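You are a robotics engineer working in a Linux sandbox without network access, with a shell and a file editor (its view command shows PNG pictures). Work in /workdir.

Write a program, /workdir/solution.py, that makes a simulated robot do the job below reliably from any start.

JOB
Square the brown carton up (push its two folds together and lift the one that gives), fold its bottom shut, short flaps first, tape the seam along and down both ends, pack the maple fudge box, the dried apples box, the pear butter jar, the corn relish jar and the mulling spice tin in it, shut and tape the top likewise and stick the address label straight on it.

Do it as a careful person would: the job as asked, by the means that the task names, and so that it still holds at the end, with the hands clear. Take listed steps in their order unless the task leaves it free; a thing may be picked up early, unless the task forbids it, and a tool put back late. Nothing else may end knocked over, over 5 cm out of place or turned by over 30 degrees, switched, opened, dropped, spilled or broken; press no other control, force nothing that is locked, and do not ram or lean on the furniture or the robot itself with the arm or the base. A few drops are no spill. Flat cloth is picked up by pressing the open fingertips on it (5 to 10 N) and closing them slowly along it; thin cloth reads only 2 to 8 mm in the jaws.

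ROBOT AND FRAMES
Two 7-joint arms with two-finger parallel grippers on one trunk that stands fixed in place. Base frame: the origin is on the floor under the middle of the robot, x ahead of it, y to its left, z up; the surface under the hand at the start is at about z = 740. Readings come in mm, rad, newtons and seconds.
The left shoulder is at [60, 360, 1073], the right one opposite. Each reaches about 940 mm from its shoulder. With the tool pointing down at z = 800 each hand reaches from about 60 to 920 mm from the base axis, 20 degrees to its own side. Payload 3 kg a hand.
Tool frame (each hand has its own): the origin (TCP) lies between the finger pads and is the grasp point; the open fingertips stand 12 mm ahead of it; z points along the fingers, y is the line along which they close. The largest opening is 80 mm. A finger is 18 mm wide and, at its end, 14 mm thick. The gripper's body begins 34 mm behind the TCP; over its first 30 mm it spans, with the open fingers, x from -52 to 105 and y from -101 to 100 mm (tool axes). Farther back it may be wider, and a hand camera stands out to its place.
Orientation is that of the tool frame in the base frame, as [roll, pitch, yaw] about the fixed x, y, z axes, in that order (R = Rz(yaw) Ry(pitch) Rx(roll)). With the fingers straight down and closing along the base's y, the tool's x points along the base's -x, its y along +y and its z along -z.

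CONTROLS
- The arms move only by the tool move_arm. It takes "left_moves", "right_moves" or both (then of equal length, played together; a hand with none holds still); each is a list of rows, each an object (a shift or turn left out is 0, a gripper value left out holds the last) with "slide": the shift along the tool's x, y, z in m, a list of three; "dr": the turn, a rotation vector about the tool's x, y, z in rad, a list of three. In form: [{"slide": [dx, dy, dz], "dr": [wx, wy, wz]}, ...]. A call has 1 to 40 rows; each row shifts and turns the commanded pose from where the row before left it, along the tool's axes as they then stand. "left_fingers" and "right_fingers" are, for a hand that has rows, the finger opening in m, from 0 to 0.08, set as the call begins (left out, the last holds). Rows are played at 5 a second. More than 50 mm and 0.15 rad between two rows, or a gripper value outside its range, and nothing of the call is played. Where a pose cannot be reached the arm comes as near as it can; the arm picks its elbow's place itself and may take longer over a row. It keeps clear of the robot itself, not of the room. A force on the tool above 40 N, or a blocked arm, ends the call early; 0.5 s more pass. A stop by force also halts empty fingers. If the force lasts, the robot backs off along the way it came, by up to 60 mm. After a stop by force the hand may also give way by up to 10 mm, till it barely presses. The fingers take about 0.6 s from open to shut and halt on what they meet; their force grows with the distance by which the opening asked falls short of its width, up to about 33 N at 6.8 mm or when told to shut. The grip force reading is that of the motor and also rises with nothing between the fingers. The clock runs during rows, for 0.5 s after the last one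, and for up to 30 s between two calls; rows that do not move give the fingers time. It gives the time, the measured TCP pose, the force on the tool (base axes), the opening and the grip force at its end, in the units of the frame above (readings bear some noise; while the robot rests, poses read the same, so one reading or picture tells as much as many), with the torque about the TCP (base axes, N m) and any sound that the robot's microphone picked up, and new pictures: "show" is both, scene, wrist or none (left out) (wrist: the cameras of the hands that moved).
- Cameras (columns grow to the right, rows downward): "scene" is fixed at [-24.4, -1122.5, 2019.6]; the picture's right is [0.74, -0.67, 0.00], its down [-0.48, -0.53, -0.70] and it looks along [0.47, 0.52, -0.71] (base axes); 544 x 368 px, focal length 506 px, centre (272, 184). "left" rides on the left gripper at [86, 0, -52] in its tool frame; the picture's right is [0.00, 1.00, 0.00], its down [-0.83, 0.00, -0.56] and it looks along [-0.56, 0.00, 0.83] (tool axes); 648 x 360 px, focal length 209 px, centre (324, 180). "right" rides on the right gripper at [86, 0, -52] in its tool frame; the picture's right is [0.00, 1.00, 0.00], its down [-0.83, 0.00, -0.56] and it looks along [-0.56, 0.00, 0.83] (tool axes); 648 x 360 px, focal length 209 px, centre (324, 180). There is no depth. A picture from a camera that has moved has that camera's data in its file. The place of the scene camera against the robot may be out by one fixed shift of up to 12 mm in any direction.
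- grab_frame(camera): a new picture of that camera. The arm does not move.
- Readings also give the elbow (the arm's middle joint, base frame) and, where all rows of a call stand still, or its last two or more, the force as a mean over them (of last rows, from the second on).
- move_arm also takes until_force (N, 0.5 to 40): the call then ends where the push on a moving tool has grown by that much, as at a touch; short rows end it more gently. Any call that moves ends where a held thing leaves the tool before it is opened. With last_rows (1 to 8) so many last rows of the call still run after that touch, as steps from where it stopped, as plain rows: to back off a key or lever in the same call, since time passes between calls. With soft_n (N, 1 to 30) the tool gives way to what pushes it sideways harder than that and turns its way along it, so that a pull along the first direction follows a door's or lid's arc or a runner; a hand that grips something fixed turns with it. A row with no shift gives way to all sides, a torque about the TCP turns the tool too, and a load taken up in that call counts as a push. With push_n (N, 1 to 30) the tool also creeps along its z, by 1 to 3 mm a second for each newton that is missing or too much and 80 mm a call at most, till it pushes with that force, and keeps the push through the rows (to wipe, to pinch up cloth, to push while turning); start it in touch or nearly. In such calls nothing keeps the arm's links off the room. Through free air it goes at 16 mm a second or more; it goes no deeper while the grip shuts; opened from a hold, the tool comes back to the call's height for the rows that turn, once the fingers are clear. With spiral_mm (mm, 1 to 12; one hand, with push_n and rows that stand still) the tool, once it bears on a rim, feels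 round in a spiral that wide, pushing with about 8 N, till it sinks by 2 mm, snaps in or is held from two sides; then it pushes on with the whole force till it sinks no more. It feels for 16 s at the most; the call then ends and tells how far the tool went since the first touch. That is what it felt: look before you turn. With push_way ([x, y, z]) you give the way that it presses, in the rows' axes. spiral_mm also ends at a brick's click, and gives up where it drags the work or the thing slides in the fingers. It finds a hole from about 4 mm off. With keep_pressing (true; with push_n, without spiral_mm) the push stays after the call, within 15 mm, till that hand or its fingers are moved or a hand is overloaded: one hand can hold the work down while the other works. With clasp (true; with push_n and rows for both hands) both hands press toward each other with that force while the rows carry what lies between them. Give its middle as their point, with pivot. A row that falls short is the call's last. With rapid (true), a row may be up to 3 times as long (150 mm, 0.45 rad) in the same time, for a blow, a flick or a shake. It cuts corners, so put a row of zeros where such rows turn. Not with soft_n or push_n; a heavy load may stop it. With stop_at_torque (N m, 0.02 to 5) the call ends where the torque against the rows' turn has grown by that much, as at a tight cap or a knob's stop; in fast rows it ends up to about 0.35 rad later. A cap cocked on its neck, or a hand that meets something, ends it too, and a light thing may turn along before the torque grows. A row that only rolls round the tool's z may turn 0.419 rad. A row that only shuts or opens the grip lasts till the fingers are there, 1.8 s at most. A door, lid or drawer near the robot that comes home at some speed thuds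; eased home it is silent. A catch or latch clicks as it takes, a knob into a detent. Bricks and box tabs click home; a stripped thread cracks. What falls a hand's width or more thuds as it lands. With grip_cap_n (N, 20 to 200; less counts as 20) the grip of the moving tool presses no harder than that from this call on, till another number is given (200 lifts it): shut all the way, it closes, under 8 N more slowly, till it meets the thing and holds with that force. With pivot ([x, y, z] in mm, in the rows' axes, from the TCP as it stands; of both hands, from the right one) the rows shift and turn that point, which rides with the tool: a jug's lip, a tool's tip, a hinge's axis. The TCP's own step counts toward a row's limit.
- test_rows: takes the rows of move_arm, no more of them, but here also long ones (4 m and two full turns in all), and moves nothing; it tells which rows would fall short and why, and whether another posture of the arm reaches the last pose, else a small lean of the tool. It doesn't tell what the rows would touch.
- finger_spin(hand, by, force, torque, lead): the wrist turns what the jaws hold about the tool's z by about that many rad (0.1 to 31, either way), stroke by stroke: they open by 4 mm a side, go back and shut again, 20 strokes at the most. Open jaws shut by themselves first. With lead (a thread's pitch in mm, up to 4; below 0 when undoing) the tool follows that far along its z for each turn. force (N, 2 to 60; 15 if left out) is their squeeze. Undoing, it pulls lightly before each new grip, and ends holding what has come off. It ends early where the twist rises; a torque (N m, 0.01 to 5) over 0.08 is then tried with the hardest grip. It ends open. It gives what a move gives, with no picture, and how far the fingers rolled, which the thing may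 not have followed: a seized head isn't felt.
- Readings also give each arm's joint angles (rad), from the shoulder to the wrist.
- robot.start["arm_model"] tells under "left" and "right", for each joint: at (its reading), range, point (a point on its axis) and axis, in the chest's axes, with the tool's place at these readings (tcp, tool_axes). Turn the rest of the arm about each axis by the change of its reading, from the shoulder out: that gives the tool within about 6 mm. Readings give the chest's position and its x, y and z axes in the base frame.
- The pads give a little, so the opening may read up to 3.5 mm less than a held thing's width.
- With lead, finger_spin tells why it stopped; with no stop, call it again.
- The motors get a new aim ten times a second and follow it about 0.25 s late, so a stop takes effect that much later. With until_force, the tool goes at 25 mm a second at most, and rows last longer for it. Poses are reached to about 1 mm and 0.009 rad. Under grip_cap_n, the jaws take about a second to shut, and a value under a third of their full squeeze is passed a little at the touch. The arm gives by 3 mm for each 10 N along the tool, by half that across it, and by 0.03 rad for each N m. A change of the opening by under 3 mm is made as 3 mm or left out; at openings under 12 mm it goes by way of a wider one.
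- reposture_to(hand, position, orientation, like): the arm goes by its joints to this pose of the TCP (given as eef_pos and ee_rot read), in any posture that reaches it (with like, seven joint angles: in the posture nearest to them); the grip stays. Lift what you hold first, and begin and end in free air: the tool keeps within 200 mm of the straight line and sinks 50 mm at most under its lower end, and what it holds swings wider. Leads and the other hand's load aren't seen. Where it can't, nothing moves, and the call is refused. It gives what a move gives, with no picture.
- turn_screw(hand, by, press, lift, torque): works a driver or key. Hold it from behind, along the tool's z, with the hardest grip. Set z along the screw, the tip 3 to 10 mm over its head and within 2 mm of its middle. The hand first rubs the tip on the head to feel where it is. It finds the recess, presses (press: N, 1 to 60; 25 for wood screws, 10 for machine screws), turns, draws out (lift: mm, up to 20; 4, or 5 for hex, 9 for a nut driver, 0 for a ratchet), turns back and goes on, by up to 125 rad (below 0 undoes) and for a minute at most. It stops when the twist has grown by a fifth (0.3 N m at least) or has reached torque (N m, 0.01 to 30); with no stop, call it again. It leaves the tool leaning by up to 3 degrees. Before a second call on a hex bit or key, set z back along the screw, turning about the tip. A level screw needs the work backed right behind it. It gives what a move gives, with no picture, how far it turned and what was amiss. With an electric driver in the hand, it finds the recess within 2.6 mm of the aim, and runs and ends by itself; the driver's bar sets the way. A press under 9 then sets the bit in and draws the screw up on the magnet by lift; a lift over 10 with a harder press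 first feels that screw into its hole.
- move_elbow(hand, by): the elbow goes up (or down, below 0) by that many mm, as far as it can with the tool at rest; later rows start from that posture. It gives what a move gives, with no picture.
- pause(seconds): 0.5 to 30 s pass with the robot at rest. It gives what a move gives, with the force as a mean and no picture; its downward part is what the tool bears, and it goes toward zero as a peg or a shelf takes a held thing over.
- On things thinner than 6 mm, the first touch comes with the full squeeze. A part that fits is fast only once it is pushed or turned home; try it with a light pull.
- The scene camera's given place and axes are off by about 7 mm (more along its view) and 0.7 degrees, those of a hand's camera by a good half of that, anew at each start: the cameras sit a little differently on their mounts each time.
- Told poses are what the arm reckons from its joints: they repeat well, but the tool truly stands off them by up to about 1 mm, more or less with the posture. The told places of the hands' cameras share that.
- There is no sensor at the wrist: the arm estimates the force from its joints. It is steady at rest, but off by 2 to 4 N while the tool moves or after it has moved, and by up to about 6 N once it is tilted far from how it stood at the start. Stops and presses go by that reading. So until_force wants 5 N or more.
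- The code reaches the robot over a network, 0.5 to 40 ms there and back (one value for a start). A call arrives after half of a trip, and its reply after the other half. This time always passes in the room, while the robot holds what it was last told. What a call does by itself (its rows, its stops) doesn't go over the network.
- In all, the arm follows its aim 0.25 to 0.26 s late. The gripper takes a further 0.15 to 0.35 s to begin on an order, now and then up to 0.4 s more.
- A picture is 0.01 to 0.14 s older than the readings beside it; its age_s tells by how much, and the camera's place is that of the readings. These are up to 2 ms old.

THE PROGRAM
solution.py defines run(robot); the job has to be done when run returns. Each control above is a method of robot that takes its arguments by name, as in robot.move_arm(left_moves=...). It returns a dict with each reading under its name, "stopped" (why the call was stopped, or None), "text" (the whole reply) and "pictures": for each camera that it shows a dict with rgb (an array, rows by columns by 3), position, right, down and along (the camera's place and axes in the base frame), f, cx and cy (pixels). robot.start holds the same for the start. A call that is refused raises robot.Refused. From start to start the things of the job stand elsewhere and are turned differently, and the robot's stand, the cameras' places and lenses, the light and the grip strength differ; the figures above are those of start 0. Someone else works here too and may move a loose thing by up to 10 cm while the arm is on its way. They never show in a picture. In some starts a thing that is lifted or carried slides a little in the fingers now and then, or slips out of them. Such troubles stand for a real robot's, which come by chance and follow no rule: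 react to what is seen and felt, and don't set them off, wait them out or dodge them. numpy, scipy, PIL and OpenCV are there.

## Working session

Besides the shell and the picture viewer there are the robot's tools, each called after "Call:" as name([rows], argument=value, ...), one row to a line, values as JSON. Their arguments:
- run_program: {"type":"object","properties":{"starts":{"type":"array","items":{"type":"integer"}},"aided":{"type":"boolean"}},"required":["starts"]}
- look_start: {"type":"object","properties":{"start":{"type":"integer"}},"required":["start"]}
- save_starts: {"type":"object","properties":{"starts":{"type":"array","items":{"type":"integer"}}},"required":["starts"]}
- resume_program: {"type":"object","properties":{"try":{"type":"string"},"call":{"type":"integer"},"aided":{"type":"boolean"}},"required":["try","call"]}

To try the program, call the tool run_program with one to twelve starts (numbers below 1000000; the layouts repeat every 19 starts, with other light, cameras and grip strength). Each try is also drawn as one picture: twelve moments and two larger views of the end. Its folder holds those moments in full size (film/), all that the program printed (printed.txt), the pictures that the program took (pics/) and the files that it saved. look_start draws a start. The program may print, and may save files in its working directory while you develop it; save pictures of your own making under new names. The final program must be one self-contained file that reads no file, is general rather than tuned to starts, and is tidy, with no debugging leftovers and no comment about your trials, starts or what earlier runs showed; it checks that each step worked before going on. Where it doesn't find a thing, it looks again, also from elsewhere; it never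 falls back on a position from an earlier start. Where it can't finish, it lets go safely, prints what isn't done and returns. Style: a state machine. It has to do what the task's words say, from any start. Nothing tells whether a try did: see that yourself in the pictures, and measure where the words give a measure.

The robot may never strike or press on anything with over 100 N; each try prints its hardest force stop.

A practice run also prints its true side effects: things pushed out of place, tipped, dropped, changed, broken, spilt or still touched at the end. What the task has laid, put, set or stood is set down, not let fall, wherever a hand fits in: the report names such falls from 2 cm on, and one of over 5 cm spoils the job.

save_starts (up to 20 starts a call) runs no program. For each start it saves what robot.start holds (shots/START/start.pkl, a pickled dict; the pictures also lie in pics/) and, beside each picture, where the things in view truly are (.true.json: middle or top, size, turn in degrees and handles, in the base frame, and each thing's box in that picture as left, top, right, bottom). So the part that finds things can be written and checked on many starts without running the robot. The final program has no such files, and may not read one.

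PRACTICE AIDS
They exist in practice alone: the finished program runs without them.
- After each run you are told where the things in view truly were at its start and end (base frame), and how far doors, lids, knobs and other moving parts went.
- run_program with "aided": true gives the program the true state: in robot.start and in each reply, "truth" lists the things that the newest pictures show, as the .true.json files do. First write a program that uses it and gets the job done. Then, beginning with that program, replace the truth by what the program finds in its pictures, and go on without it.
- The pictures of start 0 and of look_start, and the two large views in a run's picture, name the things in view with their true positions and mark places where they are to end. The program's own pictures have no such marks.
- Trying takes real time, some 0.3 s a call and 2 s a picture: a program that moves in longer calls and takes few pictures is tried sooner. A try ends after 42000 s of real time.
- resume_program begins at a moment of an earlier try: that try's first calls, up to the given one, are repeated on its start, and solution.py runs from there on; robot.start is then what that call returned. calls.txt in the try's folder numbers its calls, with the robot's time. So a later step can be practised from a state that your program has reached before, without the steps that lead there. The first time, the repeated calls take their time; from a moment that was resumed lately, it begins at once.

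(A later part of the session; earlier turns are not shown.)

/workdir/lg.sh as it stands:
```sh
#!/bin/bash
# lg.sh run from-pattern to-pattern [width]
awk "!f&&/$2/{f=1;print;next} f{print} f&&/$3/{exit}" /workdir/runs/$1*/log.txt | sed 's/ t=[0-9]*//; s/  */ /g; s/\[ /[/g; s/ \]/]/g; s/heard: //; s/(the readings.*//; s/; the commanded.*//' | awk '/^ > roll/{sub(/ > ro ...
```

```bash
cd /workdir; ./lg.sh 092_start38 '== stand' '== recover' 200 | grep -v "^ (" | tail -n +12 | cut -c1-260; awk '/== recover/{n++} n==1' runs/092_start38/log.txt | sed 's/ t=[0-9]*//; s/  */ /g' | cut -c1-200 | grep -v "see_good" | tail -22
```

```text
 #104 R[629 -447 940] e[-1.1 -0.2 0.5] F[0.9 0.1 -1.3] w60.0 
 >#105 see_lying [638.4 -125.] -90.5 op92 true - ft0 kw89 lw90 rw90 sc0.53 5.2s
 #106 R[540 -480 1061] e[-0.1 0.3 0.6] F[-0.1 -1.1 -0.5] w79.9 
 #107 repose R[540 -480 1060] e[-0.1 -0.1 -0.4] F[-0.2 -0.2 -1.2] w79.9 
 #108 L[513 -159 821] e[0.3 -0.3 -0.7] F[-0.8 1.1 -1.6] w3.4 
 #109 L[550 -110 1030] e[1.1 -1.5 -0.1] F[-0.6 1.5 -0.4] w3.4 
 #110 L[599 -152 1024] e[1. -0.7 -1.1] F[-0.4 1.1 -1.2] w3.4 
 #111 L[599 -152 994] e[1.3 -0.8 2.6] F[0.3 1.4 1.7] w3.4 stopped in row 9 (left hand): the force on the tool changed by as much as was asked
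 #112 L[599 -152 994] e[0.1 0. -0.1] F[0.1 2.7 1.5] w30.2 
 #113 L[599 -151 1070] e[1.3 0.3 0.4] F[-0.4 1.9 1.1] w30.2 
== bottom_short #113 [37 39 10 61 -5 79 -11] [-9 -8 -4 129 0 58 -13]
 #114 L[661 106 1057] e[1. 0.3 -1.] F[-0.6 -0.4 2.7] w79.7 R[613 -245 1057] e[0.8 0.2 -0.7] F[-0.4 -1.9 -1.] w79.9 
 >#116 see_carton [644.7 -84.2] 123.2 sk87 [0 0 0 1] true [5.4 77.3 131.] yaw-0 tilt90 fb1 kw93 lw86 rw86 sc0.40 6.4s
 #117 L[559 -94 1036] e[-0.3 -0.4 0.] F[-0.1 1.2 2.5] w39.6 R[732 -229 1037] e[-0.1 -1.2 0.5] F[-0.4 -0.2 -1.8] w49.9 
 >#119 see_carton [644.7 -84.9] 123.7 sk87 [0 0 0 1] true [6.7 76.9 131.] yaw-1 tilt90 fb1 ft0 kw93 lw86 rw86 sc0.51 3.0s
 #120 L[560 -95 986] e[0.9 0. -0.3] F[0.7 2.4 2.7] w39.6 
 #121 L[560 -95 986] e[0.8 -0.1 -0.2] F[0.4 1.9 2.8] w3.4 g43 
 #122 R[726 -217 980] e[0.1 0.2 0.4] F[1.1 -1.1 -2.8] w49.9 
 #123 R[688 -160 967] e[3.6 -5. 3.7] F[9.6 -10.9 3.] w49.9 
 #124 
 #125 R[688 -159 966] e[3.9 -4.1 17.1] F[3.6 -2.5 1.] w49.9 stopped in row 3 (right hand): the force on the tool changed by as much as was asked
 #126 R[730 -225 1056] e[-1.1 0.2 -0.8] F[0.5 -0.4 -2.3] w49.9 
 #127 L[558 -93 986] e[-1. 1.7 -0.5] F[-0.8 0.3 2.9] w40.3 
== bottom_short #127 [32 26 12 94 -7 59 -8] [-3 31 13 76 11 80 -117]
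 #128 L[667 95 1060] e[-2.9 2.1 2.6] F[-1.3 0.2 0.1] w79.9 R[613 -255 1057] e[-2.2 1. -1.2] F[0.2 -0.5 -1.4] w79.9 
 >#130 see_carton [637.5 -70.8] 124.5 sk94 [0 12 0 -4] true [-5.4 77.2 131.] yaw-1 tilt90 fb0 kw85 lw94 rb13 rw94 sc0.41 5.8s
 #131 L[556 -90 1036] e[-1.1 -0.4 -0.7] F[0.4 0.8 2.5] w40.1 R[728 -212 1036] e[0.4 0.4 -0.4] F[0.7 -0.2 -1.3] w49.9 
 >#133 see_carton [638.8 -72.9] 125.3 sk94 [0 12 0 -4] true [-2. 77. 131.] yaw-1 tilt90 fb0 ft0 kw85 lw94 rb13 rw94 sc0.52 3.0s
 #134 L[560 -92 986] e[0.6 0.5 -0.6] F[1. 2.1 2.4] w40.1 
 #135 L[560 -92 986] e[0.6 0.4 -0.4] F[0.8 1.9 2.4] w3.4 g43 
 #136 R[724 -203 980] e[0.3 -0. 0.] F[0.6 -1.5 -3.3] w49.9 
 #137 R[688 -152 964] e[2. -2.8 1.3] F[4.9 -5.7 2.1] w49.9 
 #138 
 #139 R[687 -151 963] e[1.9 -2.1 13.7] F[4.1 -4.5 -0.3] w49.9 stopped in row 3 (right hand): the force on the tool changed by as much as was asked
 #140 R[732 -217 1055] e[-2.2 1.1 -1.8] F[0.6 -0.2 -1.6] w49.9 
 #141 L[559 -92 986] e[-0.5 1.1 -0.1] F[0.7 2. 1.7] w40.3 
== bottom_short #141 [30 26 13 95 -7 58 -7] [-2 33 13 74 11 82 -118]
 #142 L[663 100 1058] e[-1.8 2.1 0.4] F[0.1 0.4 1.] w79.9 R[617 -250 1056] e[-2.3 2. -2.3] F[0.1 -0.6 -1.3] w79.9 
 >#144 see_carton [636.5 -68.] 125.7 sk95 [0 17 0 -7] true [-5.2 76.9 131.] yaw+0 tilt90 fb0 kw85 lw94 rb19 rw94 sc0.35 6.0s
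 #145 L[559 -90 1036] e[1. -0.9 -0.1] F[1.1 0.9 0.6] w40.1 R[730 -209 1036] e[0.2 -0.7 0.1] F[0.4 -0.5 -1.6] w49.9 
 >#147 see_carton [638.1 -68.8] 126.3 sk95 [0 17 0 -7] true [-2.6 77.8 131.] yaw-0 tilt90 fb0 ft0 kw85 lw94 rb19 rw94 sc0.53 3.0s
 #148 L[560 -91 987] e[0. 0.5 0.6] F[0.4 1.3 3.] w40.1 
 #149 L[560 -91 987] e[0. 0.6 0.7] F[0.2 1.5 2.8] w3.4 g43 
 #150 R[725 -197 980] e[-0.1 -0.1 0.2] F[0.6 0.9 -3.5] w49.9 
 #151 R[689 -148 964] e[1.6 -2.8 0.9] F[5.4 -5.2 -1.9] w49.9 
 #152 
 #153 R[690 -147 962] e[2.4 -1.9 13.4] F[3.4 -4.2 1.4] w49.9 stopped in row 3 (right hand): the force on the tool changed by as much as was asked
 #154 R[735 -211 1056] e[-1.9 1.5 -0.9] F[0.5 0.1 -1.2] w49.9 
 #155 L[559 -90 987] e[-0.4 1.3 0.6] F[0.2 2.3 1.6] w40.3 
== bottom_short #155 [30 26 13 94 -7 59 -6] [-1 34 13 72 10 83 -118]
 #156 L[661 104 1059] e[-0.6 2.1 1.] F[-0.2 2.7 2.7] w79.9 R[620 -248 1056] e[-2.2 1.8 -2.] F[0.5 -0.2 -1.2] w79.9 
 >#158 see_carton [637.2 -65.2] 127.1 sk93 [0 18 0 -5] true [-4.1 77.2 131.] yaw-0 tilt90 fb0 kw86 lw93 rb19 rw93 sc0.38 5.9s
 #159 L[557 -88 1035] e[-0.3 -1.7 -1.2] F[-0.2 -0.3 2.7] w40.1 R[733 -203 1036] e[-0.5 0.2 0.] F[-0.1 -0.8 -1.7] w49.9 
 >#161 see_carton [638. -66.6] 127.6 sk93 [0 18 0 -5] true [-1.8 77.1 131.] yaw-1 tilt90 fb0 ft0 kw86 lw93 rb19 rw93 sc0.46 2.9s
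 #162 L[558 -88 986] e[0.1 0.9 -0.3] F[0.9 1.2 2.2] w40.1 
 #163 L[558 -88 986] e[-0. 0.9 -0.3] F[0.8 1.2 2.2] w3.4 g43 
 #164 R[728 -193 980] e[0.4 0.3 0.6] F[1.1 -0.6 -2.8] w49.9 
 #165 R[689 -142 964] e[1.8 -2. 1.1] F[4. -5.3 -0.5] w49.9 
 #166 
 #167 R[688 -140 961] e[1.4 -0.6 11.9] F[3.2 -3.2 0.9] w49.9 stopped in row 3 (right hand): the force on the tool changed by as much as was asked
 #168 R[736 -208 1055] e[-1.9 -1. -1.1] F[0.7 -1.4 -3.9] w49.9 
 #169 L[558 -87 986] e[-0.4 1.3 -0.2] F[1.4 1.3 0.3] w40.3 
== bottom_short #169 [29 26 14 95 -7 59 -5] [-2 34 15 71 9 83 -118]
 #170 L[656 108 1058] e[-0. 1.2 -0.2] F[-1.5 2.4 2.] w79.9 R[622 -245 1056] e[-2.9 0.4 -2.1] F[0. 0. -0.6] w79.9 
 >#172 see_carton [636.7 -63.4] 128.1 sk93 [0 21 0 -4] true [-3.6 77.4 131.] yaw-0 tilt90 kw86 lw93 rb22 rw93 sc0.39 6.0s
 #173 L[557 -87 1036] e[-0.1 -0.6 -0.1] F[0.6 -0.5 2.3] w40.1 R[736 -200 1035] e[-0. -0.4 -1.] F[0.1 -1.6 -0.9] w49.9 
 >#175 see_carton [638. -64.3] 128.6 sk93 [0 21 0 -4] true [-1.5 77.8 131.] yaw-1 tilt90 kw86 lw93 rb22 rw93 sc0.50 2.9s
 #176 L[559 -88 986] e[0.4 -0.1 0.] F[0.4 0.9 3.] w40.1 
 #177 L[559 -88 986] e[0.4 -0.1 0.1] F[0.4 0.8 3.2] w3.4 g43 
 #178 R[730 -189 980] e[0.2 0.2 0.5] F[0.6 -0.3 -3.5] w49.9 
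 #179 R[690 -139 964] e[1.3 -2. 0.7] F[3.1 -3.7 -1.7] w50.2 
 #180 
 #181 R[689 -138 960] e[1.2 -0.9 11.5] F[3. -2. 3.2] w50.2 stopped in row 3 (right hand): the force on the tool changed by as much as was asked
 #182 R[740 -203 1053] e[-1.1 -0.5 -3.] F[-0.1 -1.6 -2.8] w49.9 
 #183 L[558 -87 986] e[-0.2 0.7 -0.1] F[0.2 0.5 1.] w40.3 
== bottom_short #183 [29 26 15 96 -8 58 -4] [-3 36 16 69 8 84 -118]
 #184 L[652 110 1060] e[-1.5 0.6 1.9] F[-0.7 -0.9 0.3] w79.9 R[626 -244 1054] e[-1.4 0.3 -3.5] F[1.1 -0.8 -0.6] w79.9 
 >#186 see_carton [636.2 -60.2] 129.1 sk94 [0 21 0 -4] true [-4.1 77.1 131.] yaw-0 tilt90 fb0 kw86 lw93 rb23 rw93 sc0.39 6.0s
 #187 L[558 -86 1037] e[0.1 -0.5 0.4] F[0.3 1.5 2.] w40.1 R[738 -194 1036] e[-0.1 -0. 0.] F[0.3 -0.7 -2.2] w49.9 
 >#189 see_carton [636.7 -61.5] 129.6 sk94 [0 21 0 -4] true [-2.2 76.6 131.] yaw-1 tilt90 fb0 ft0 kw86 lw93 rb23 rw93 sc0.51 2.8s
 #190 L[559 -87 986] e[0.4 0.6 -0.5] F[-1.7 -1. 1.1] w40.1 
 #191 L[559 -87 986] e[0.3 0.6 -0.5] F[-2. -1. 1.2] w3.4 g43 
 #192 R[731 -184 980] e[0.3 0.5 0.3] F[1.2 -0.5 -2.7] w49.9 
 #193 R[690 -136 964] e[1.1 -2. 0.8] F[4. -4.7 -1.5] w49.9 
 #194 
 #195 R[690 -135 960] e[1. -0.6 11.1] F[4. -3.3 1.1] w49.9 stopped in row 3 (right hand): the force on the tool changed by as much as was asked
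 #196 R[740 -200 1055] e[-2.3 -0.9 -1.4] F[0.5 -0.7 -2.6] w49.9 
 #197 L[559 -87 986] e[-0.1 0.6 -0.4] F[-0.3 1.5 0.8] w40.3 
== bottom_short #197 [28 26 15 95 -8 58 -3] [-3 37 18 68 7 84 -119]
 #198 L[648 113 1058] e[-1.3 1.5 -0.] F[0.2 1. 0.5] w79.9 R[629 -242 1054] e[-1.9 -0.1 -3.9] F[0.4 -1.2 -1.2] w79.9 
 >#200 see_carton [635.6 -58.5] 130.3 sk93 [0 21 0 -4] true [-3.5 77.1 131.] yaw-0 tilt90 fb0 kw87 lw92 rb23 rw92 sc0.38 6.2s
 #201 L[557 -85 1035] e[-0.1 -0.5 -1.2] F[1.6 1.2 2.9] w40.1 R[739 -191 1037] e[-0.9 -0.2 0.3] F[1.2 -0.1 -1.9] w49.9 
 >#203 see_carton [637.2 -59.8] 130.6 sk93 [0 21 0 -4] true [-1. 77.5 131.] yaw-1 tilt90 fb0 ft0 kw87 lw92 rb23 rw92 sc0.47 2.7s
 #204 L[559 -86 987] e[0.1 -0. 0.4] F[-0.4 1.8 2.5] w40.1 
 #205 L[559 -86 986] e[0.1 -0. 0.3] F[-0.6 1.9 2.6] w3.4 g43 
 #206 R[734 -181 980] e[0.4 0.2 0.1] F[1.2 0.4 -3.3] w49.9 
 #207 R[692 -132 964] e[2.4 -1.9 0.8] F[3. -3.4 -1.6] w50.2 
 #208 
 #209 R[692 -131 960] e[2.5 -0.8 11.3] F[4.2 -1.9 1.5] w49.9 stopped in row 3 (right hand): the force on the tool changed by as much as was asked
 #210 R[743 -194 1055] e[-2.1 0.2 -1.4] F[0.3 -0.6 -1.5] w49.9 
 #211 L[559 -86 986] e[-0.1 0.1 0.3] F[-1.6 1.7 0.2] w40.3 
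== bottom_short #211 [28 26 15 95 -8 58 -2] [-3 38 19 66 5 85 -119]
 #212 L[646 114 1059] e[-0.4 0.1 0.9] F[1.3 0.7 0.6] w79.9 R[631 -239 1055] e[-2.1 0.2 -3.1] F[-0.5 0.1 -1.1] w79.9 
 >#214 see_carton [635.6 -57.2] 130.9 sk93 [0 21 0 -4] true [-3.5 76.6 131.] yaw+0 tilt90 fb0 kw86 lw93 rb24 rw93 sc0.37 6.2s
 #215 L[556 -84 1034] e[-1.3 0.3 -2.] F[0.8 1.3 1.5] w40.1 R[741 -188 1036] e[-0.3 0.1 -0.6] F[0.9 -0.4 -2.1] w49.9 
 >#217 see_carton [636.5 -57.6] 131.6 sk93 [0 21 0 -4] true [-1.7 77. 131.] yaw-1 tilt90 fb0 ft0 kw86 lw93 rb24 rw93 sc0.51 2.8s
 #218 L[559 -85 987] e[0.6 0.4 1.2] F[-0.2 1.7 2.] w40.1 
 #219 L[559 -85 987] e[0.6 0.3 1.1] F[-0.2 1.4 2.1] w3.4 g43 
 #220 R[735 -178 981] e[0.4 -0.8 0.7] F[0.8 0.5 -4.1] w49.9 
 #221 R[692 -130 964] e[1.8 -2.4 1.4] F[4. -3. -1.9] w50.2 
 #222 
 #223 R[692 -129 961] e[1.7 -1.4 11.7] F[2.8 -2.5 -1.1] w49.9 stopped in row 3 (right hand): the force on the tool changed by as much as was asked
 #224 R[745 -191 1055] e[-1.3 -0.7 -1.7] F[0. -0.3 -2.2] w49.9 
 #225 L[559 -85 988] e[0.4 0.4 1.4] F[0. 0.7 0.5] w40.3 
== bottom_short #225 [27 26 16 96 -8 59 -1] [-4 39 20 64 4 86 -119]
 #226 L[642 117 1060] e[-0.7 0.3 2.5] F[0.5 1. 1.6] w79.9 R[635 -236 1055] e[-1. 0.9 -2.7] F[0.3 -0.3 -1.3] w79.9 
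 >#228 see_carton [636.2 -55.] 132.1 sk93 [0 21 0 1] true [-3.1 77.1 131.] yaw-0 tilt90 fb0 kw87 lw92 rb24 rw92 sc0.37 6.0s
 #229 L[558 -83 1036] e[-0.7 0.1 -0.5] F[-0.2 1.7 1.2] w40.1 R[744 -185 1036] e[0. -0.9 -0.4] F[0.5 -0.3 -2.2] w49.9 
 >#231 see_carton [637.8 -55.] 132.8 sk93 [0 21 0 1] true [-1. 78.3 131.] yaw-1 tilt90 fb0 ft0 kw87 lw92 rb24 rw92 sc0.48 2.7s
 #232 L[561 -84 986] e[0.6 -0.2 -0.1] F[-0.3 1.5 2.5] w40.1 
 #233 L[561 -84 986] e[0.6 -0.2 -0.1] F[-0.3 1.5 2.5] w3.4 g43 
 #234 R[739 -174 984] e[-0.1 -1.3 4.3] F[1.2 0.3 -2.2] w49.9 right hand out of reach, approached as far as the arm can: row 6 (row 6: the arm is stretched; short by 4.0 mm and 0.052 rad)
== recover #234 [27 26 16 95 -8 58 0] [-5 69 28 30 18 111 -117]

== recover #234 [27 26 16 95 -8 58 0] [ -5 69 28 30 18 111 -117]
 #235 R[ 739 -175 985] e[ -15.9 16.7 -123.2] F[ 1.5 0.3 -2.7] w49.9 right hand out of reach, approached as far as the arm can: row 1 (row 1: the arm is stretched; short by 14.0 mm and 0.0 rad)
 #236 repose R[ 540 -480 1060] e[-198.7 -305.1 75.8] F[ 0. -0.6 -1.6] w49.9 
 #237 L[561 -84 986] e[0. 0.2 0. ] F[0. 0.3 0.3] w25.2 
 #238 L[ 561 -84 1108] e[-0.4 0. 0.1] F[-1.3 2.2 0.8] w25.2 
 #239 repose L[ 520 331 1060] e[-41.2 415.2 -47.5] F[-0.6 -0.3 1.3] w25.2 
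 #240 L[ 619 149 1047] e[-0.6 -0.9 -0.8] F[0. 2.7 2.3] w79.9 R[ 620 -380 1046] e[ 0.1 -0.4 -1.5] F[-0.4 -0.7 -2.3] w79.9 
 #243 L[ 700 130 1048] e[ 0.2 -0.3 0.3] F[0.4 0.6 2.8] w79.9 R[ 700 -480 1048] e[ 0.2 0. -0.2] F[-0.1 -1.1 -2.2] w79.9 
 #246 L[ 621 -20 1048] e[ 0.9 -0.3 -0.2] F[-0.9 1.9 2.3] w79.9 R[ 700 -450 1048] e[-0.5 -0.1 0. ] F[ 0.2 -1.2 -0.9] w79.9 
 >#248 see_carton [636.7 -55.2] 132.6 sk93 [ 0 21 0 1] true [ -1.1 75.3 131. ] yaw+0 tilt90 fb0 kw90 lw89 rb24 rw89 sc0.40 8.2s
 #249 L[ 637 122 1057] e[-0.3 -0.1 -0.6] F[-0.6 0.6 1.5] w79.9 R[ 637 -231 1058] e[ 0.5 1.3 -0.4] F[ 0.9 -0.2 -1.3] w79.9 
 >#251 see_carton [638.9 -54.2] 131.9 sk93 [91 21 90 -2] true [ -1.4 77.6 131. ] yaw+1 tilt90 fb0 kw90 lw89 rb24 rw89 sc0.40 3.2s
 (54 s)
== bottom_short #251 [ 7 14 16 102 -3 63 -63] [ -4 8 17 110 -3 62 -76]
 #252 L[ 642 123 1058] e[ 0.2 -0. -0.2] F[-0.2 2.5 1.4] w79.9 R[ 637 -231 1058] e[ 0.5 -0.2 -0.4] F[ 0.6 -0.6 -1.6] w79.9 
 >#254 see_carton [638.5 -54.7] 133.6 sk89 [91 22 90 2] true [ 1. 77. 131.] yaw-1 tilt90 fb0 kw90 lw89 rb24 rw89 sc0.39 5.8s
 #255 L[638 -4 969] e[ 0.1 1.1 44.4] F[-0.5 2. 2.4] w40.1 R[ 750 -181 1041] e[-0.3 -0.6 4.3] F[ 0.3 -1. -3.1] w49.9 stopped in row 11 (left hand): the force on the tool passed its limit at 71 N (the r
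 (19 s)
```

```bash
cd /workdir && ./lg.sh 092_start40 '== long_flaps' '== recover' 170 | grep -v "^ (" | awk '/== fetch_gun/{s=1} /== start_tape/{s=0} !s' | tail -n +11 | sed 's/ e\[[^]]*\]//' | head -90
```

```text
 #254 L[567 -154 946] F[-0.6 -2.7 7.] w79.2 
 #255 R[589 -291 942] F[1.4 1.2 -0.2] w70.0 
 #256 L[567 -153 945] F[-3.1 1.7 17.6] w79.2 
 #257 R[679 -342 1059] F[-1.3 -0.3 1.2] w79.9 
 >#259 see_carton [630.7 -170.8] 150.4 sk89 [86 90 88 90] true [2.2 76.3 131.] yaw+1 tilt90 fb88 ft0 kb90 kw92 lb89 lw87 rb89 rw87 sc0.50 2.5s
 #260 R[540 -480 1060] F[-0.8 -0.4 -1.1] w79.9 
 #261 repose R[540 -480 1060] F[-0.6 -0.3 -1.] w79.9 
== start_tape #273 [42 28 2 106 -25 18 37] [-22 0 10 127 98 73 52]
 #274 R[758 -222 1150] F[0.4 -1. -5.7] w22.0 > [-70 38 -10] push 0.8 -5.7
 >#275 hanging (array([-0.2, -2.]), np.float64(0.7337789535522461)) true [1.8 0.6 23.9] [95.3 17.3 26.7] in fit [97.4 17.3 26.5] 0.7s
 #276 test right hand would fall short: row 1 (row 1: joint 7 at its end (1 is at the shoul
 #277 test every row is in reach
 #278 R[908 -308 969] F[1.7 -0.5 -3.2] w22.0 > [-138. -52. -52.] push 1.7 -3.2
 #279 R[904 -306 969] F[2.3 -1.7 -4.7] w22.0 > [-134. -52. -52.] push 2.8 -4.7
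 #280 R[901 -304 967] F[1.9 -0.8 -4.] w22.0 > [-130. -52. -52.] push -0.8 0.7
 #281 R[898 -303 967] F[3.5 -0.5 -5.4] w22.0 > [-127. -52. -52.] push 0.4 -0.7
 #282 R[895 -302 967] F[2. -0.9 -4.8] w22.0 > [-124. -52. -52.] push -0.7 -0.1
 #283 R[893 -300 967] F[3. -0.7 -5.9] w22.0 > [-121. -52. -52.] push 0.1 -1.2
 #284 R[891 -300 967] F[4.5 -1.3 -5.3] w22.1 rip> [-118. -52. -52.] push 1.7 -0.6
 #285 R[889 -299 968] F[6.8 -2.8 -4.9] w22.3 > [-115. -52. -52.] push 4.5 -0.2
 #286 R[887 -297 967] F[7.9 -1.9 -5.1] w23.0 > [-111.6 -52. -52.] push 5.0 -0.4
 #287 R[886 -296 1011] F[3.7 -1.7 -6.4] w23.2 > [-111.5 -8. -52.] push 1.2 -1.7
 #288 R[757 -223 1148] F[2.1 0.5 -5.8] w22.0 snap> [-70 38 -10] push -1.3 -1.1
== start_tape #288 [42 28 2 106 -25 18 37] [-17 17 19 106 100 60 63]
 #289 R[757 -223 1148] F[2. 0.5 -5.8] w22.0 > [-70 38 -10] push -1.3 -1.1
 >#290 hanging (array([0.2, 0.]), np.float64(0.7390522162119547)) true [3.4 0.5 24.] [96.8 17.9 26.2] in fit [96.8 17.9 26.5] 0.8s
 #291 test right hand would fall short: row 1, 2 (row 1: joint 7 at its end (1 is at the sh
 #292 test every row is in reach
 #293 R[909 -309 968] F[3.3 0.2 -5.] w22.0 > [-138. -52. -52.] push -0.1 -0.3
 #294 R[905 -308 968] F[1.8 0. -6.3] w22.0 > [-134. -52. -52.] push -1.3 -1.6
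 #295 R[902 -305 968] F[1.8 0.5 -4.4] w22.0 > [-130. -52. -52.] push -0.2 1.9
 #296 R[900 -304 968] F[1.7 0.7 -5.9] w22.0 > [-127. -52. -52.] push -0.4 0.4
 #297 R[897 -302 969] F[2.2 0.3 -4.6] w22.0 > [-124. -52. -52.] push 0.2 1.7
 #298 R[895 -301 968] F[0.9 -1.3 -4.6] w22.0 > [-121. -52. -52.] push -0.1 1.7
 #299 R[892 -301 969] F[4.2 -1.9 -4.5] w22.0 rip> [-118. -52. -52.] push 3.0 1.8
 #300 R[889 -299 969] F[6.9 -1.9 -6.6] w22.5 > [-113.4 -52. -52.] push 5.4 -0.3
 #301 R[888 -298 1014] F[4.6 -1.3 -6.5] w22.8 > [-111.5 -8. -52.] push 3.1 -0.2
 #302 R[758 -223 1151] F[3.3 -0.4 -4.7] w22.0 snap> [-70 38 -10] push 1.5 1.6
== start_tape #302 [42 28 2 106 -25 18 37] [-17 17 18 106 99 60 64]
 #303 R[758 -223 1151] F[2.4 -0.5 -5.5] w22.0 > [-70 38 -10] push 0.8 0.8
 >#304 hanging (array([0.8, 1.]), np.float64(0.72131289606509)) true [4.9 0. 24.2] [98.2 17.5 25.3] in fit [97.2 17.5 26.] 0.9s
 #305 test right hand would fall short: row 1, 2 (row 1: joint 7 at its end (1 is at the sh
 #306 test every row is in reach
 #307 R[910 -309 969] F[1.2 0.3 -5.] w22.0 > [-138. -52. -52.] push -0.7 1.3
 #308 R[907 -306 969] F[3.3 0.1 -5.7] w22.0 > [-134. -52. -52.] push 1.3 0.6
 #309 R[902 -306 969] F[1.7 -0.7 -5.] w22.0 > [-130. -52. -52.] push -1.0 0.7
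 #310 R[899 -304 969] F[2.9 -0.7 -5.6] w22.0 > [-127. -52. -52.] push 0.0 0.1
 #311 R[897 -303 969] F[1.3 -0.2 -5.4] w22.0 > [-124. -52. -52.] push -1.6 0.3
 #312 R[895 -301 969] F[5. 0.5 -5.2] w22.0 rip> [-121. -52. -52.] push 1.3 0.5
 #313 R[892 -301 969] F[4.2 -2.5 -5.] w22.3 > [-118. -52. -52.] push 2.1 0.7
 #314 R[890 -300 969] F[6.5 -2.4 -5.8] w22.5 > [-115. -52. -52.] push 4.0 -0.1
 #315 R[887 -298 969] F[6.7 -1.4 -6.1] w23.2 > [-111.2 -52. -52.] push 3.7 -0.4
 #316 R[886 -298 1012] F[3.6 -2.6 -6.7] w23.5 > [-111.5 -8. -52.] push 1.6 -1.0
 #317 R[756 -222 1150] F[1.2 -0.4 -6.4] w22.0 > [-70 38 -10] push -1.6 -0.7
== recover #317 [42 28 2 106 -25 18 37] [-17 17 18 106 99 59 64]
```

```bash
cd /workdir && grep -n "left the tool" runs/092_start39/log.txt runs/092_start48/log.txt | cut -c1-140; n=$(grep -n "left the tool" runs/092_start39/log.txt | head -1 | cut -d: -f1); sed -n "$((n-8)),$((n+42))p" runs/092_start39/log.txt | sed 's/ t=[0-9]*//; s/  */ /g; s/ e\[[^]]*\]//g' | grep -v "^ (" | cut -c1-150; cat rv.py
```

```text
runs/092_start39/log.txt:542:  #472 t=1102 L[727 316 814] e[-0.8  0.5 -0.2] F[-1.1  1.6 -1.1] w19.0 stopped in row 4 (left hand): the held t
runs/092_start39/log.txt:584:  #512 t=1190 L[595 271 924] e[-31.8  11.7  -3.5] F[-1.   0.6 -1.5] w6.3 stopped in row 4 (left hand): the held
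runs/092_start48/log.txt:36:  #32 t=69 L[722 178 801] e[-52.7 -75.4  -1.1] F[-0.5  0.8  0.4] w29.1 stopped in row 9 (left hand): the held th
runs/092_start48/log.txt:65:  #55 t=137 L[695 133 801] e[-0.2 -0.2 -0.7] F[ 0.  -1.3 -0.9] w41.2 stopped in row 4 (left hand): the held thin
runs/092_start48/log.txt:145:  #121 t=286 L[625  83 827] e[ 29.7 -91.4  -1.2] F[-0.1 -0.8  0.5] w22.4 stopped in row 9 (left hand): the held
 #466 L[562 -76 976] F[ 0.3 -0.1 -1.3] w54.3 
== pack #466 [ 19 34 26 84 -9 74 -150] [ -8 0 7 134 21 42 -89]
 #467 R[ 574 -338 974] F[ 0.6 -0.4 -0.8] w80.0 
 #468 L[729 315 842] F[-0.2 -1. -1.7] w63.5 
 >#469 see_good pear [727.4 314. ] true [-1.1 0.3 23. ] yaw-62 tilt0 sc0.66 0.3s
 #470 L[727 316 788] F[-2.2 0.1 -0.7] w63.5 
 #471 L[727 316 788] F[-0.4 -0.1 -0.1] w44.6 g22 
 #472 L[727 316 814] F[-1.1 1.6 -1.1] w19.0 stopped in row 4 (left hand): the held thing left the tool; the commanded pose is now the measured one
== recover #472 [ -3 42 5 94 12 47 -115] [ -8 0 7 134 21 42 -89]
 #473 R[ 570 -344 1035] F[ 0.4 -0.5 -1.9] w80.0 
 #474 repose R[ 540 -480 1060] F[-0.1 -1.1 -1.1] w80.0 
 #475 L[727 316 814] F[-0.1 -0.2 -1. ] w25.1 
 #476 L[ 728 324 1034] F[-0.2 0.2 -1.5] w25.1 
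 #477 repose L[ 520 330 1060] F[-1.5 -0.1 -0.9] w25.1 
 #478 L[ 620 150 1010] F[-0.7 -0.6 -0.1] w79.4 R[ 620 -379 1010] F[-0.7 -1. -1.6] w80.0 
 #481 L[700 130 975] F[-0.1 0.3 -0.8] w79.4 R[ 700 -480 974] F[ 0.4 -1.1 -0.1] w80.0 
 #484 L[620 -20 975] F[-0.7 -1. 0. ] w79.4 R[ 700 -450 975] F[-0.7 -0.8 -0.6] w80.0 
 >#486 see_carton [622.3 -71.7] 162.7 sk91 [-80 0 -77 0] true [-4. 77.6 57. ] yaw-1 tilt90 ft-77 kb90 kt-76 kw92 lw87 rw87 sc0.54 8.9s
 #487 L[534 82 984] F[-1. 0.6 -2.2] w79.4 R[ 712 -224 984] F[ 0.4 -1.3 0. ] w80.0 
 >#489 see_carton [621.5 -72.2] 162.7 sk91 [-79 -2 -77 0] true [-4.6 76.9 57. ] yaw-1 tilt90 ft-77 kt-76 kw92 lb89 lw87 rw87 sc0.57 4.0s
 >#489 see_good pear ('drum', 48, 48, 47) [725.5 317.1] true [ 1.2 -0.1 23. ] yaw-63 tilt0 sc0.28 1.2s
 >#489 see_good corn [595.8 269.8] true [ 0.7 0.4 23. ] yaw-5 tilt0 sc0.71 0.1s
 >#489 see_good mulli [766.2 239.5] true [-0.7 0.6 20. ] yaw+24 tilt0 sc0.63 0.1s
== pack #489 [ 15 6 15 124 -2 49 -26] [ -8 26 22 96 -11 59 -102]
 #490 R[ 570 -340 975] F[ 0.7 0.9 -0.5] w80.0 
 #491 L[726 318 839] F[-2.2 0.1 -0.8] w62.5 
 >#492 see_good pear ('drum', 48, 48, 47) [724.6 315. ] true [-1.1 0.1 23. ] yaw-63 tilt0 sc0.66 0.6s
 #493 L[725 316 788] F[ 0.2 -0.4 -1.3] w62.5 
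 #494 L[725 316 788] F[ 0.4 -0.7 -1. ] w44.6 g22 
 #495 L[724 317 813] F[-1.1 -1.1 -2.3] w44.6 
 #496 L[761 304 927] F[-1.5 0.8 -1.8] w44.6 
 #497 L[689 -60 928] F[-1.3 -1.2 -2.4] w44.6 
 >#499 see_carton [622.7 -72.6] 163.2 sk91 [-79 -2 -77 0] true [-2.6 76.9 57. ] yaw-1 tilt90 ft-77 kb90 kt-76 kw92 lb89 lw87 sc0.57 2.9s
 #500 L[690 -61 927] F[-1.2 0.1 -1.2] w44.6 
 #501 L[690 -60 852] F[-0.9 -0.3 -1.7] w44.6 
 #502 L[688 -66 826] F[ 0.4 1.3 -0.3] w44.6 
 #503 L[688 -66 826] F[-1. -1. -0.2] w51.5 
 #504 L[688 -66 865] F[ 0.2 0.1 -1.8] w51.7 
 #505 L[688 -66 975] F[-0.3 0.4 -1. ] w51.7 
== pack #505 [ 42 36 -10 84 2 46 17] [-20 0 19 135 21 42 -89]
 #506 R[ 574 -340 975] F[ 0.9 -1.1 -0.3] w80.0 
 #507 L[596 271 839] F[-0.9 0.1 -0.2] w62.7 
 >#508 see_good corn [594.5 268.5] true [-0.9 1.2 23. ] yaw-5 tilt0 sc0.14 0.4s
 #509 L[595 270 789] F[-1. -0.3 1.1] w62.7 
 #510 L[595 270 789] F[-1.4 0.3 0.1] w44.8 g22 
 #511 L[595 271 814] F[-1.2 -0.3 -2. ] w44.8 
 #512 L[595 271 924] F[-1. 0.6 -1.5] w6.3 stopped in row 4 (left hand): the held thing left the tool; the commanded pose is now the measured one
# helpers to replay pictures of a run offline
import glob, json, sys
from PIL import Image
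for f in sorted(glob.glob('/workdir/src/[0-9]*.py')) + ['/workdir/src/dbg.py']: exec(compile(open(f).read(), f, 'exec'))
exec(open('/workdir/vis.py').read().split("def draw(")[1].join(["def draw(", ""]))
CAM = Pose((86, 0, -52), axes((-0.56, 0, 0.83), (0, 1, 0)))
def rundir(r): return sorted(glob.glob('/workdir/runs/%s*' % r))[0]
def ck(r, which='*'): return unpack_obj(open(sorted(glob.glob(rundir(r) + '/ck_%s*.bin' % which), key=lambda f: int(f.split('ck_')[1].split('_')[0]))[-1], 'rb').read())
def pics(r, cam='*'): return sorted(glob.glob(rundir(r) + '/pics/*_%s.png' % cam), key=lambda f: (int(f.split('/')[-1].split('_')[0]), f))
def load(f, job=None, opening=80):
    p = json.load(open(f[:-3] + 'json')); p['rgb'] = np.array(Image.open(f).convert('RGB')); hand = f.split('_')[-1][:-4]
    raw = View(p); tool = raw.frame @ CAM.inv()
    v = View(p, job.eyes.mount[hand], job.eyes.gain[hand]) if job else raw
    v.cover(hand_solids(opening, tool)[:8]); v.tool = tool; v.name = f.split('/')[-1][:-4]
    return v
def rec_views(d, r):
    """views of a record, rebuilt from the run's pictures"""
    out = []
    for n, hand, frame, gain, free in r['views']:
        best = min(pics(d, hand), key=lambda f: np.linalg.norm(np.array(json.load(open(f[:-3] + 'json'))['position']) - frame.p) + 1e-3 * abs(int(f.split('/')[-1].split('_')[0]) - 1.2 * n) + 30 * np.linalg.norm(np.array(json.load(open(f[:-3] + 'json'))['along']) - frame.R[:, 2]))
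        p = json.load(open(best[:-3] + 'json')); p['rgb'] = np.array(Image.open(best).convert('RGB'))
        v = View(p, Pose(), gain); v.frame = frame; v.free = np.unpackbits(free)[:v.free.size].reshape(v.free.shape); v.name = best; out.append(v)
    return out
def records(d): return unpack_obj(open(rundir(d) + '/seen.bin', 'rb').read())
```

```bash
cd /workdir && for s in 44 48 51 38 39 40; do echo -n "$s: "; grep -o "w2[12]\.[0-9] g[0-9]*" runs/092_start$s/log.txt | tr '\n' ' '; grep "hanging" runs/092_start$s/log.txt | sed 's/.*array(\(\[[^]]*\]\)).*true \(\[[^]]*\]\).*/\1\2/' | tr -s ' ' | tr '\n' ' '; echo; done; n=$(grep -n "left the tool" runs/092_start40/log.txt | head -1 | cut -d: -f1); sed -n "$((n-52)),$((n+2))p" runs/092_start40/log.txt | sed 's/ t=[0-9]*//; s/  */ /g; s/ e\[[^]]*\]//g; s/heard: //' | awk '/^ > roll/{sub(/ > roll/,">");printf "%s",$0;next} {printf "\n%s",$0}' | grep -v "^ (" | cut -c1-130
```

```text
44: w22.1 g30 w22.1 g30 [ 1., -2.][-0.3 0.2 28. ] [ 0.5, -3. ][ 0.1 -0.3 28.1] 
48: w22.1 g32 w22.1 g32 w22.1 g32 [ 1., -2.][ 1.4 0.4 28.1] [ 0.8, -3. ][ 1.3 -0.3 27.8] 
51: w22.0 g21 w22.0 g21 w22.1 g21 w22.1 g21 [ 1.2, -1. ][ 0.2 0.1 27.5] [ 0.5, -1. ][-0.1 -0.3 26.4] [0.2, 0. ][ 0.4 0.2 27.3] [ 0.8, -1. ][ 0.9 -0.3 27.8] [0.8, 0. ][ 1.3 0. 28.3] [1.8, 1. ][ 1.7 0. 28.4] [ 1., -1.][-0.5 -0.2 26.9] 
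38: 
39: w22.0 g22 w22.0 g22 [ 0.8, -4. ][ 0.1 0.7 28.7] 
40: w22.0 g22 w22.0 g23 [-0.2, -2. ][ 1.8 0.6 23.9] [0.2, 0. ][ 3.4 0.5 24. ] [0.8, 1. ][ 4.9 0. 24.2] [15.2, 0. ][-1.2 -0.2 24.1] [ 0., -4.][-0.6 0.5 24.1] 

 #385 R[ 869 -226 1010] F[ 4.7 -1.5 -4.2] w22.1 > [-109. -52. -36.] push 3.1 1.1
 #386 R[ 868 -226 1052] F[ 4.2 -1.8 -5.8] w22.3 > [-111.5 -8. -36. ] push 2.8 -0.5
 #387 R[ 767 -173 1144] F[ 2. 0.4 -6.1] w22.0 > [-70 38 -10] push -0.1 -0.8
== start_tape #387 [ 43 28 1 107 -29 19 42] [-7 19 14 99 82 52 78]
 #388 R[ 767 -173 1144] F[ 1.7 0.8 -5.6] w22.0 > [-70 38 -10] push -0.6 -0.3
 >#389 hanging (array([ 0., -4.]), np.float64(0.7268627643585205)) true [-0.6 0.5 24.1] [93. 17. 23.7] in fit [97. 17. 23.7] 0.7s
 #390 test right hand would fall short: row 1, 2 (row 1: joint 7 at its end (1 is at the sh
 #391 test every row is in reach
 #392 R[ 920 -252 966] F[ 1.6 -0.5 -3.6] w22.0 > [-138. -52. -52.] push -0.1 1.7
 #393 R[ 916 -250 966] F[ 2.2 -0.5 -4.6] w22.0 > [-134. -52. -52.] push 0.5 0.7
 #394 R[ 913 -248 965] F[ 3.1 -0.1 -5.3] w22.0 > [-130. -52. -52.] push 0.6 -0.7
 #395 R[ 911 -247 965] F[ 1.9 0.1 -5.2] w22.0 > [-127. -52. -52.] push -0.5 -0.6
 #396 R[ 908 -246 965] F[ 2.9 0.3 -6. ] w22.0 > [-124. -52. -52.] push 0.3 -1.4
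 #397 R[ 906 -244 966] F[ 3.7 0.1 -5.8] w22.0 rip> [-121. -52. -52.] push 1.1 -1.2
 #398 R[ 904 -244 966] F[ 5.2 -1.6 -6.2] w22.1 > [-118. -52. -52.] push 3.2 -1.6
 #399 R[ 899 -242 965] F[ 5. -3.3 -4.9] w22.3 > [-113.5 -52. -52. ] push 3.8 -0.3
 #400 R[ 899 -240 1010] F[ 4.5 0.1 -6.4] w22.4 rip> [-111.5 -8. -52. ] push 1.8 -1.8
 #401 R[ 817 -197 1116] F[ 4.5 0.5 -5.3] w22.3 rip
 #402 R[ 796 -186 1126] F[ 3.5 -1. -7.4] w22.3 > [-100 17 -10] push 1.4 -2.8
 #403 R[ 795 -186 1125] F[ 2.9 -0.9 -4.5] w22.3 > [-100. 13. -10.] push -0.6 2.9
 #404 R[ 795 -187 1121] F[ 3.4 -1. -4.3] w22.3 > [-100. 10. -10.] push -0.1 3.1
 #405 R[ 792 -186 1121] F[ 3.7 -1.1 -4.4] w22.3 > [-96. 8.3 -10. ] push 0.2 3.0
 #406 R[ 783 -181 1123] F[ 7.9 -2.2 1. ] w22.8 > [-86. 6.9 -10. ] push 4.5 8.4
 #407 R[ 761 -170 1127] F[ 7.9 -4.2 11.3] w25.6 > [-60. 6.8 -10. ] push 5.4 18.7
== run_tape #407 [ 43 28 1 107 -29 19 43] [-13 21 20 104 102 57 59]
 #408 R[ 733 -156 1126] F[10.1 -4.1 2.7] w29.1 > [-30. 7.3 -10. ] push 7.3 10.1
 #409 R[ 709 -144 1126] F[ 9.7 -3.4 3.3] w29.4 > [ -4. 7.7 -10. ] push 6.6 10.7
 #410 L[ 545 -140 969] F[ 0.4 0. -1.1] w79.9 
 #411 L[592 -6 974] F[-0.9 -3.3 7. ] w24.5 g12 snap
 #412 L[663 -12 983] F[0.2 1.1 3.6] w20.2 stopped in row 13 (left hand): the held thing left the tool; the commanded pose is now t
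== recover #412 [-26 64 69 85 -6 60 -89] [-13 13 22 115 107 57 56]
```

```bash
cd /workdir; wc -l src/*.py; cat mk.sh; cat sub.py; cat lg.sh; ls runs | tail -8
```

```text
   161 src/10_geom.py
   322 src/30_vision.py
   319 src/40_things.py
   191 src/45_body.py
   230 src/50_plan.py
   464 src/60_skills.py
   643 src/70_job.py
   113 src/dbg.py
  2443 total
#!/bin/bash
# mk.sh [stop states, comma separated | -] [checkpoint file | -] [extra file]
cd /workdir; cat src/[0-9]*.py src/dbg.py > solution.py
[ -n "$1" ] && [ "$1" != "-" ] && echo "STOP_AT = '$1'.split(',')" >> solution.py
if [ -n "$2" ] && [ "$2" != "-" ]; then f=$(ls $2 | head -1); n=$(basename $f | cut -d_ -f2); echo "CHECKPOINT = ($n, '$(base64 -w0 $f)')" >> solution.py; echo "resume $(basename $(dirname $f)) call $n"; fi
[ -n "$3" ] && cat $3 >> solution.py
python3 -c "import ast;ast.parse(open('solution.py').read())"
def sub(f,a,b):
    f='/workdir/src/'+[x for x in __import__('os').listdir('/workdir/src') if x.startswith(f)][0]
    s=open(f).read(); assert s.count(a)==1,(f,a,s.count(a)); open(f,'w').write(s.replace(a,b))
def between(f,a,b,new):
    f='/workdir/src/'+[x for x in __import__('os').listdir('/workdir/src') if x.startswith(f)][0]
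    s=open(f).read(); assert s.count(a)==1,(f,a,s.count(a)); i=s.index(a); j=s.index(b,i) if b else len(s); open(f,'w').write(s[:i]+new+s[j:])
#!/bin/bash
# lg.sh run from-pattern to-pattern [width]
awk "!f&&/$2/{f=1;print;next} f{print} f&&/$3/{exit}" /workdir/runs/$1*/log.txt | sed 's/ t=[0-9]*//; s/  */ /g; s/\[ /[/g; s/ \]/]/g; s/heard: //; s/(the readings.*//; s/; the commanded.*//' | awk '/^ > roll/{sub(/ > roll/,">");printf "%s",$0;next} {printf "\n%s",$0}' | cut -c1-${4:-150}; echo
091_start48
091_start51
092_start38
092_start39
092_start40
092_start44
092_start48
092_start51
```

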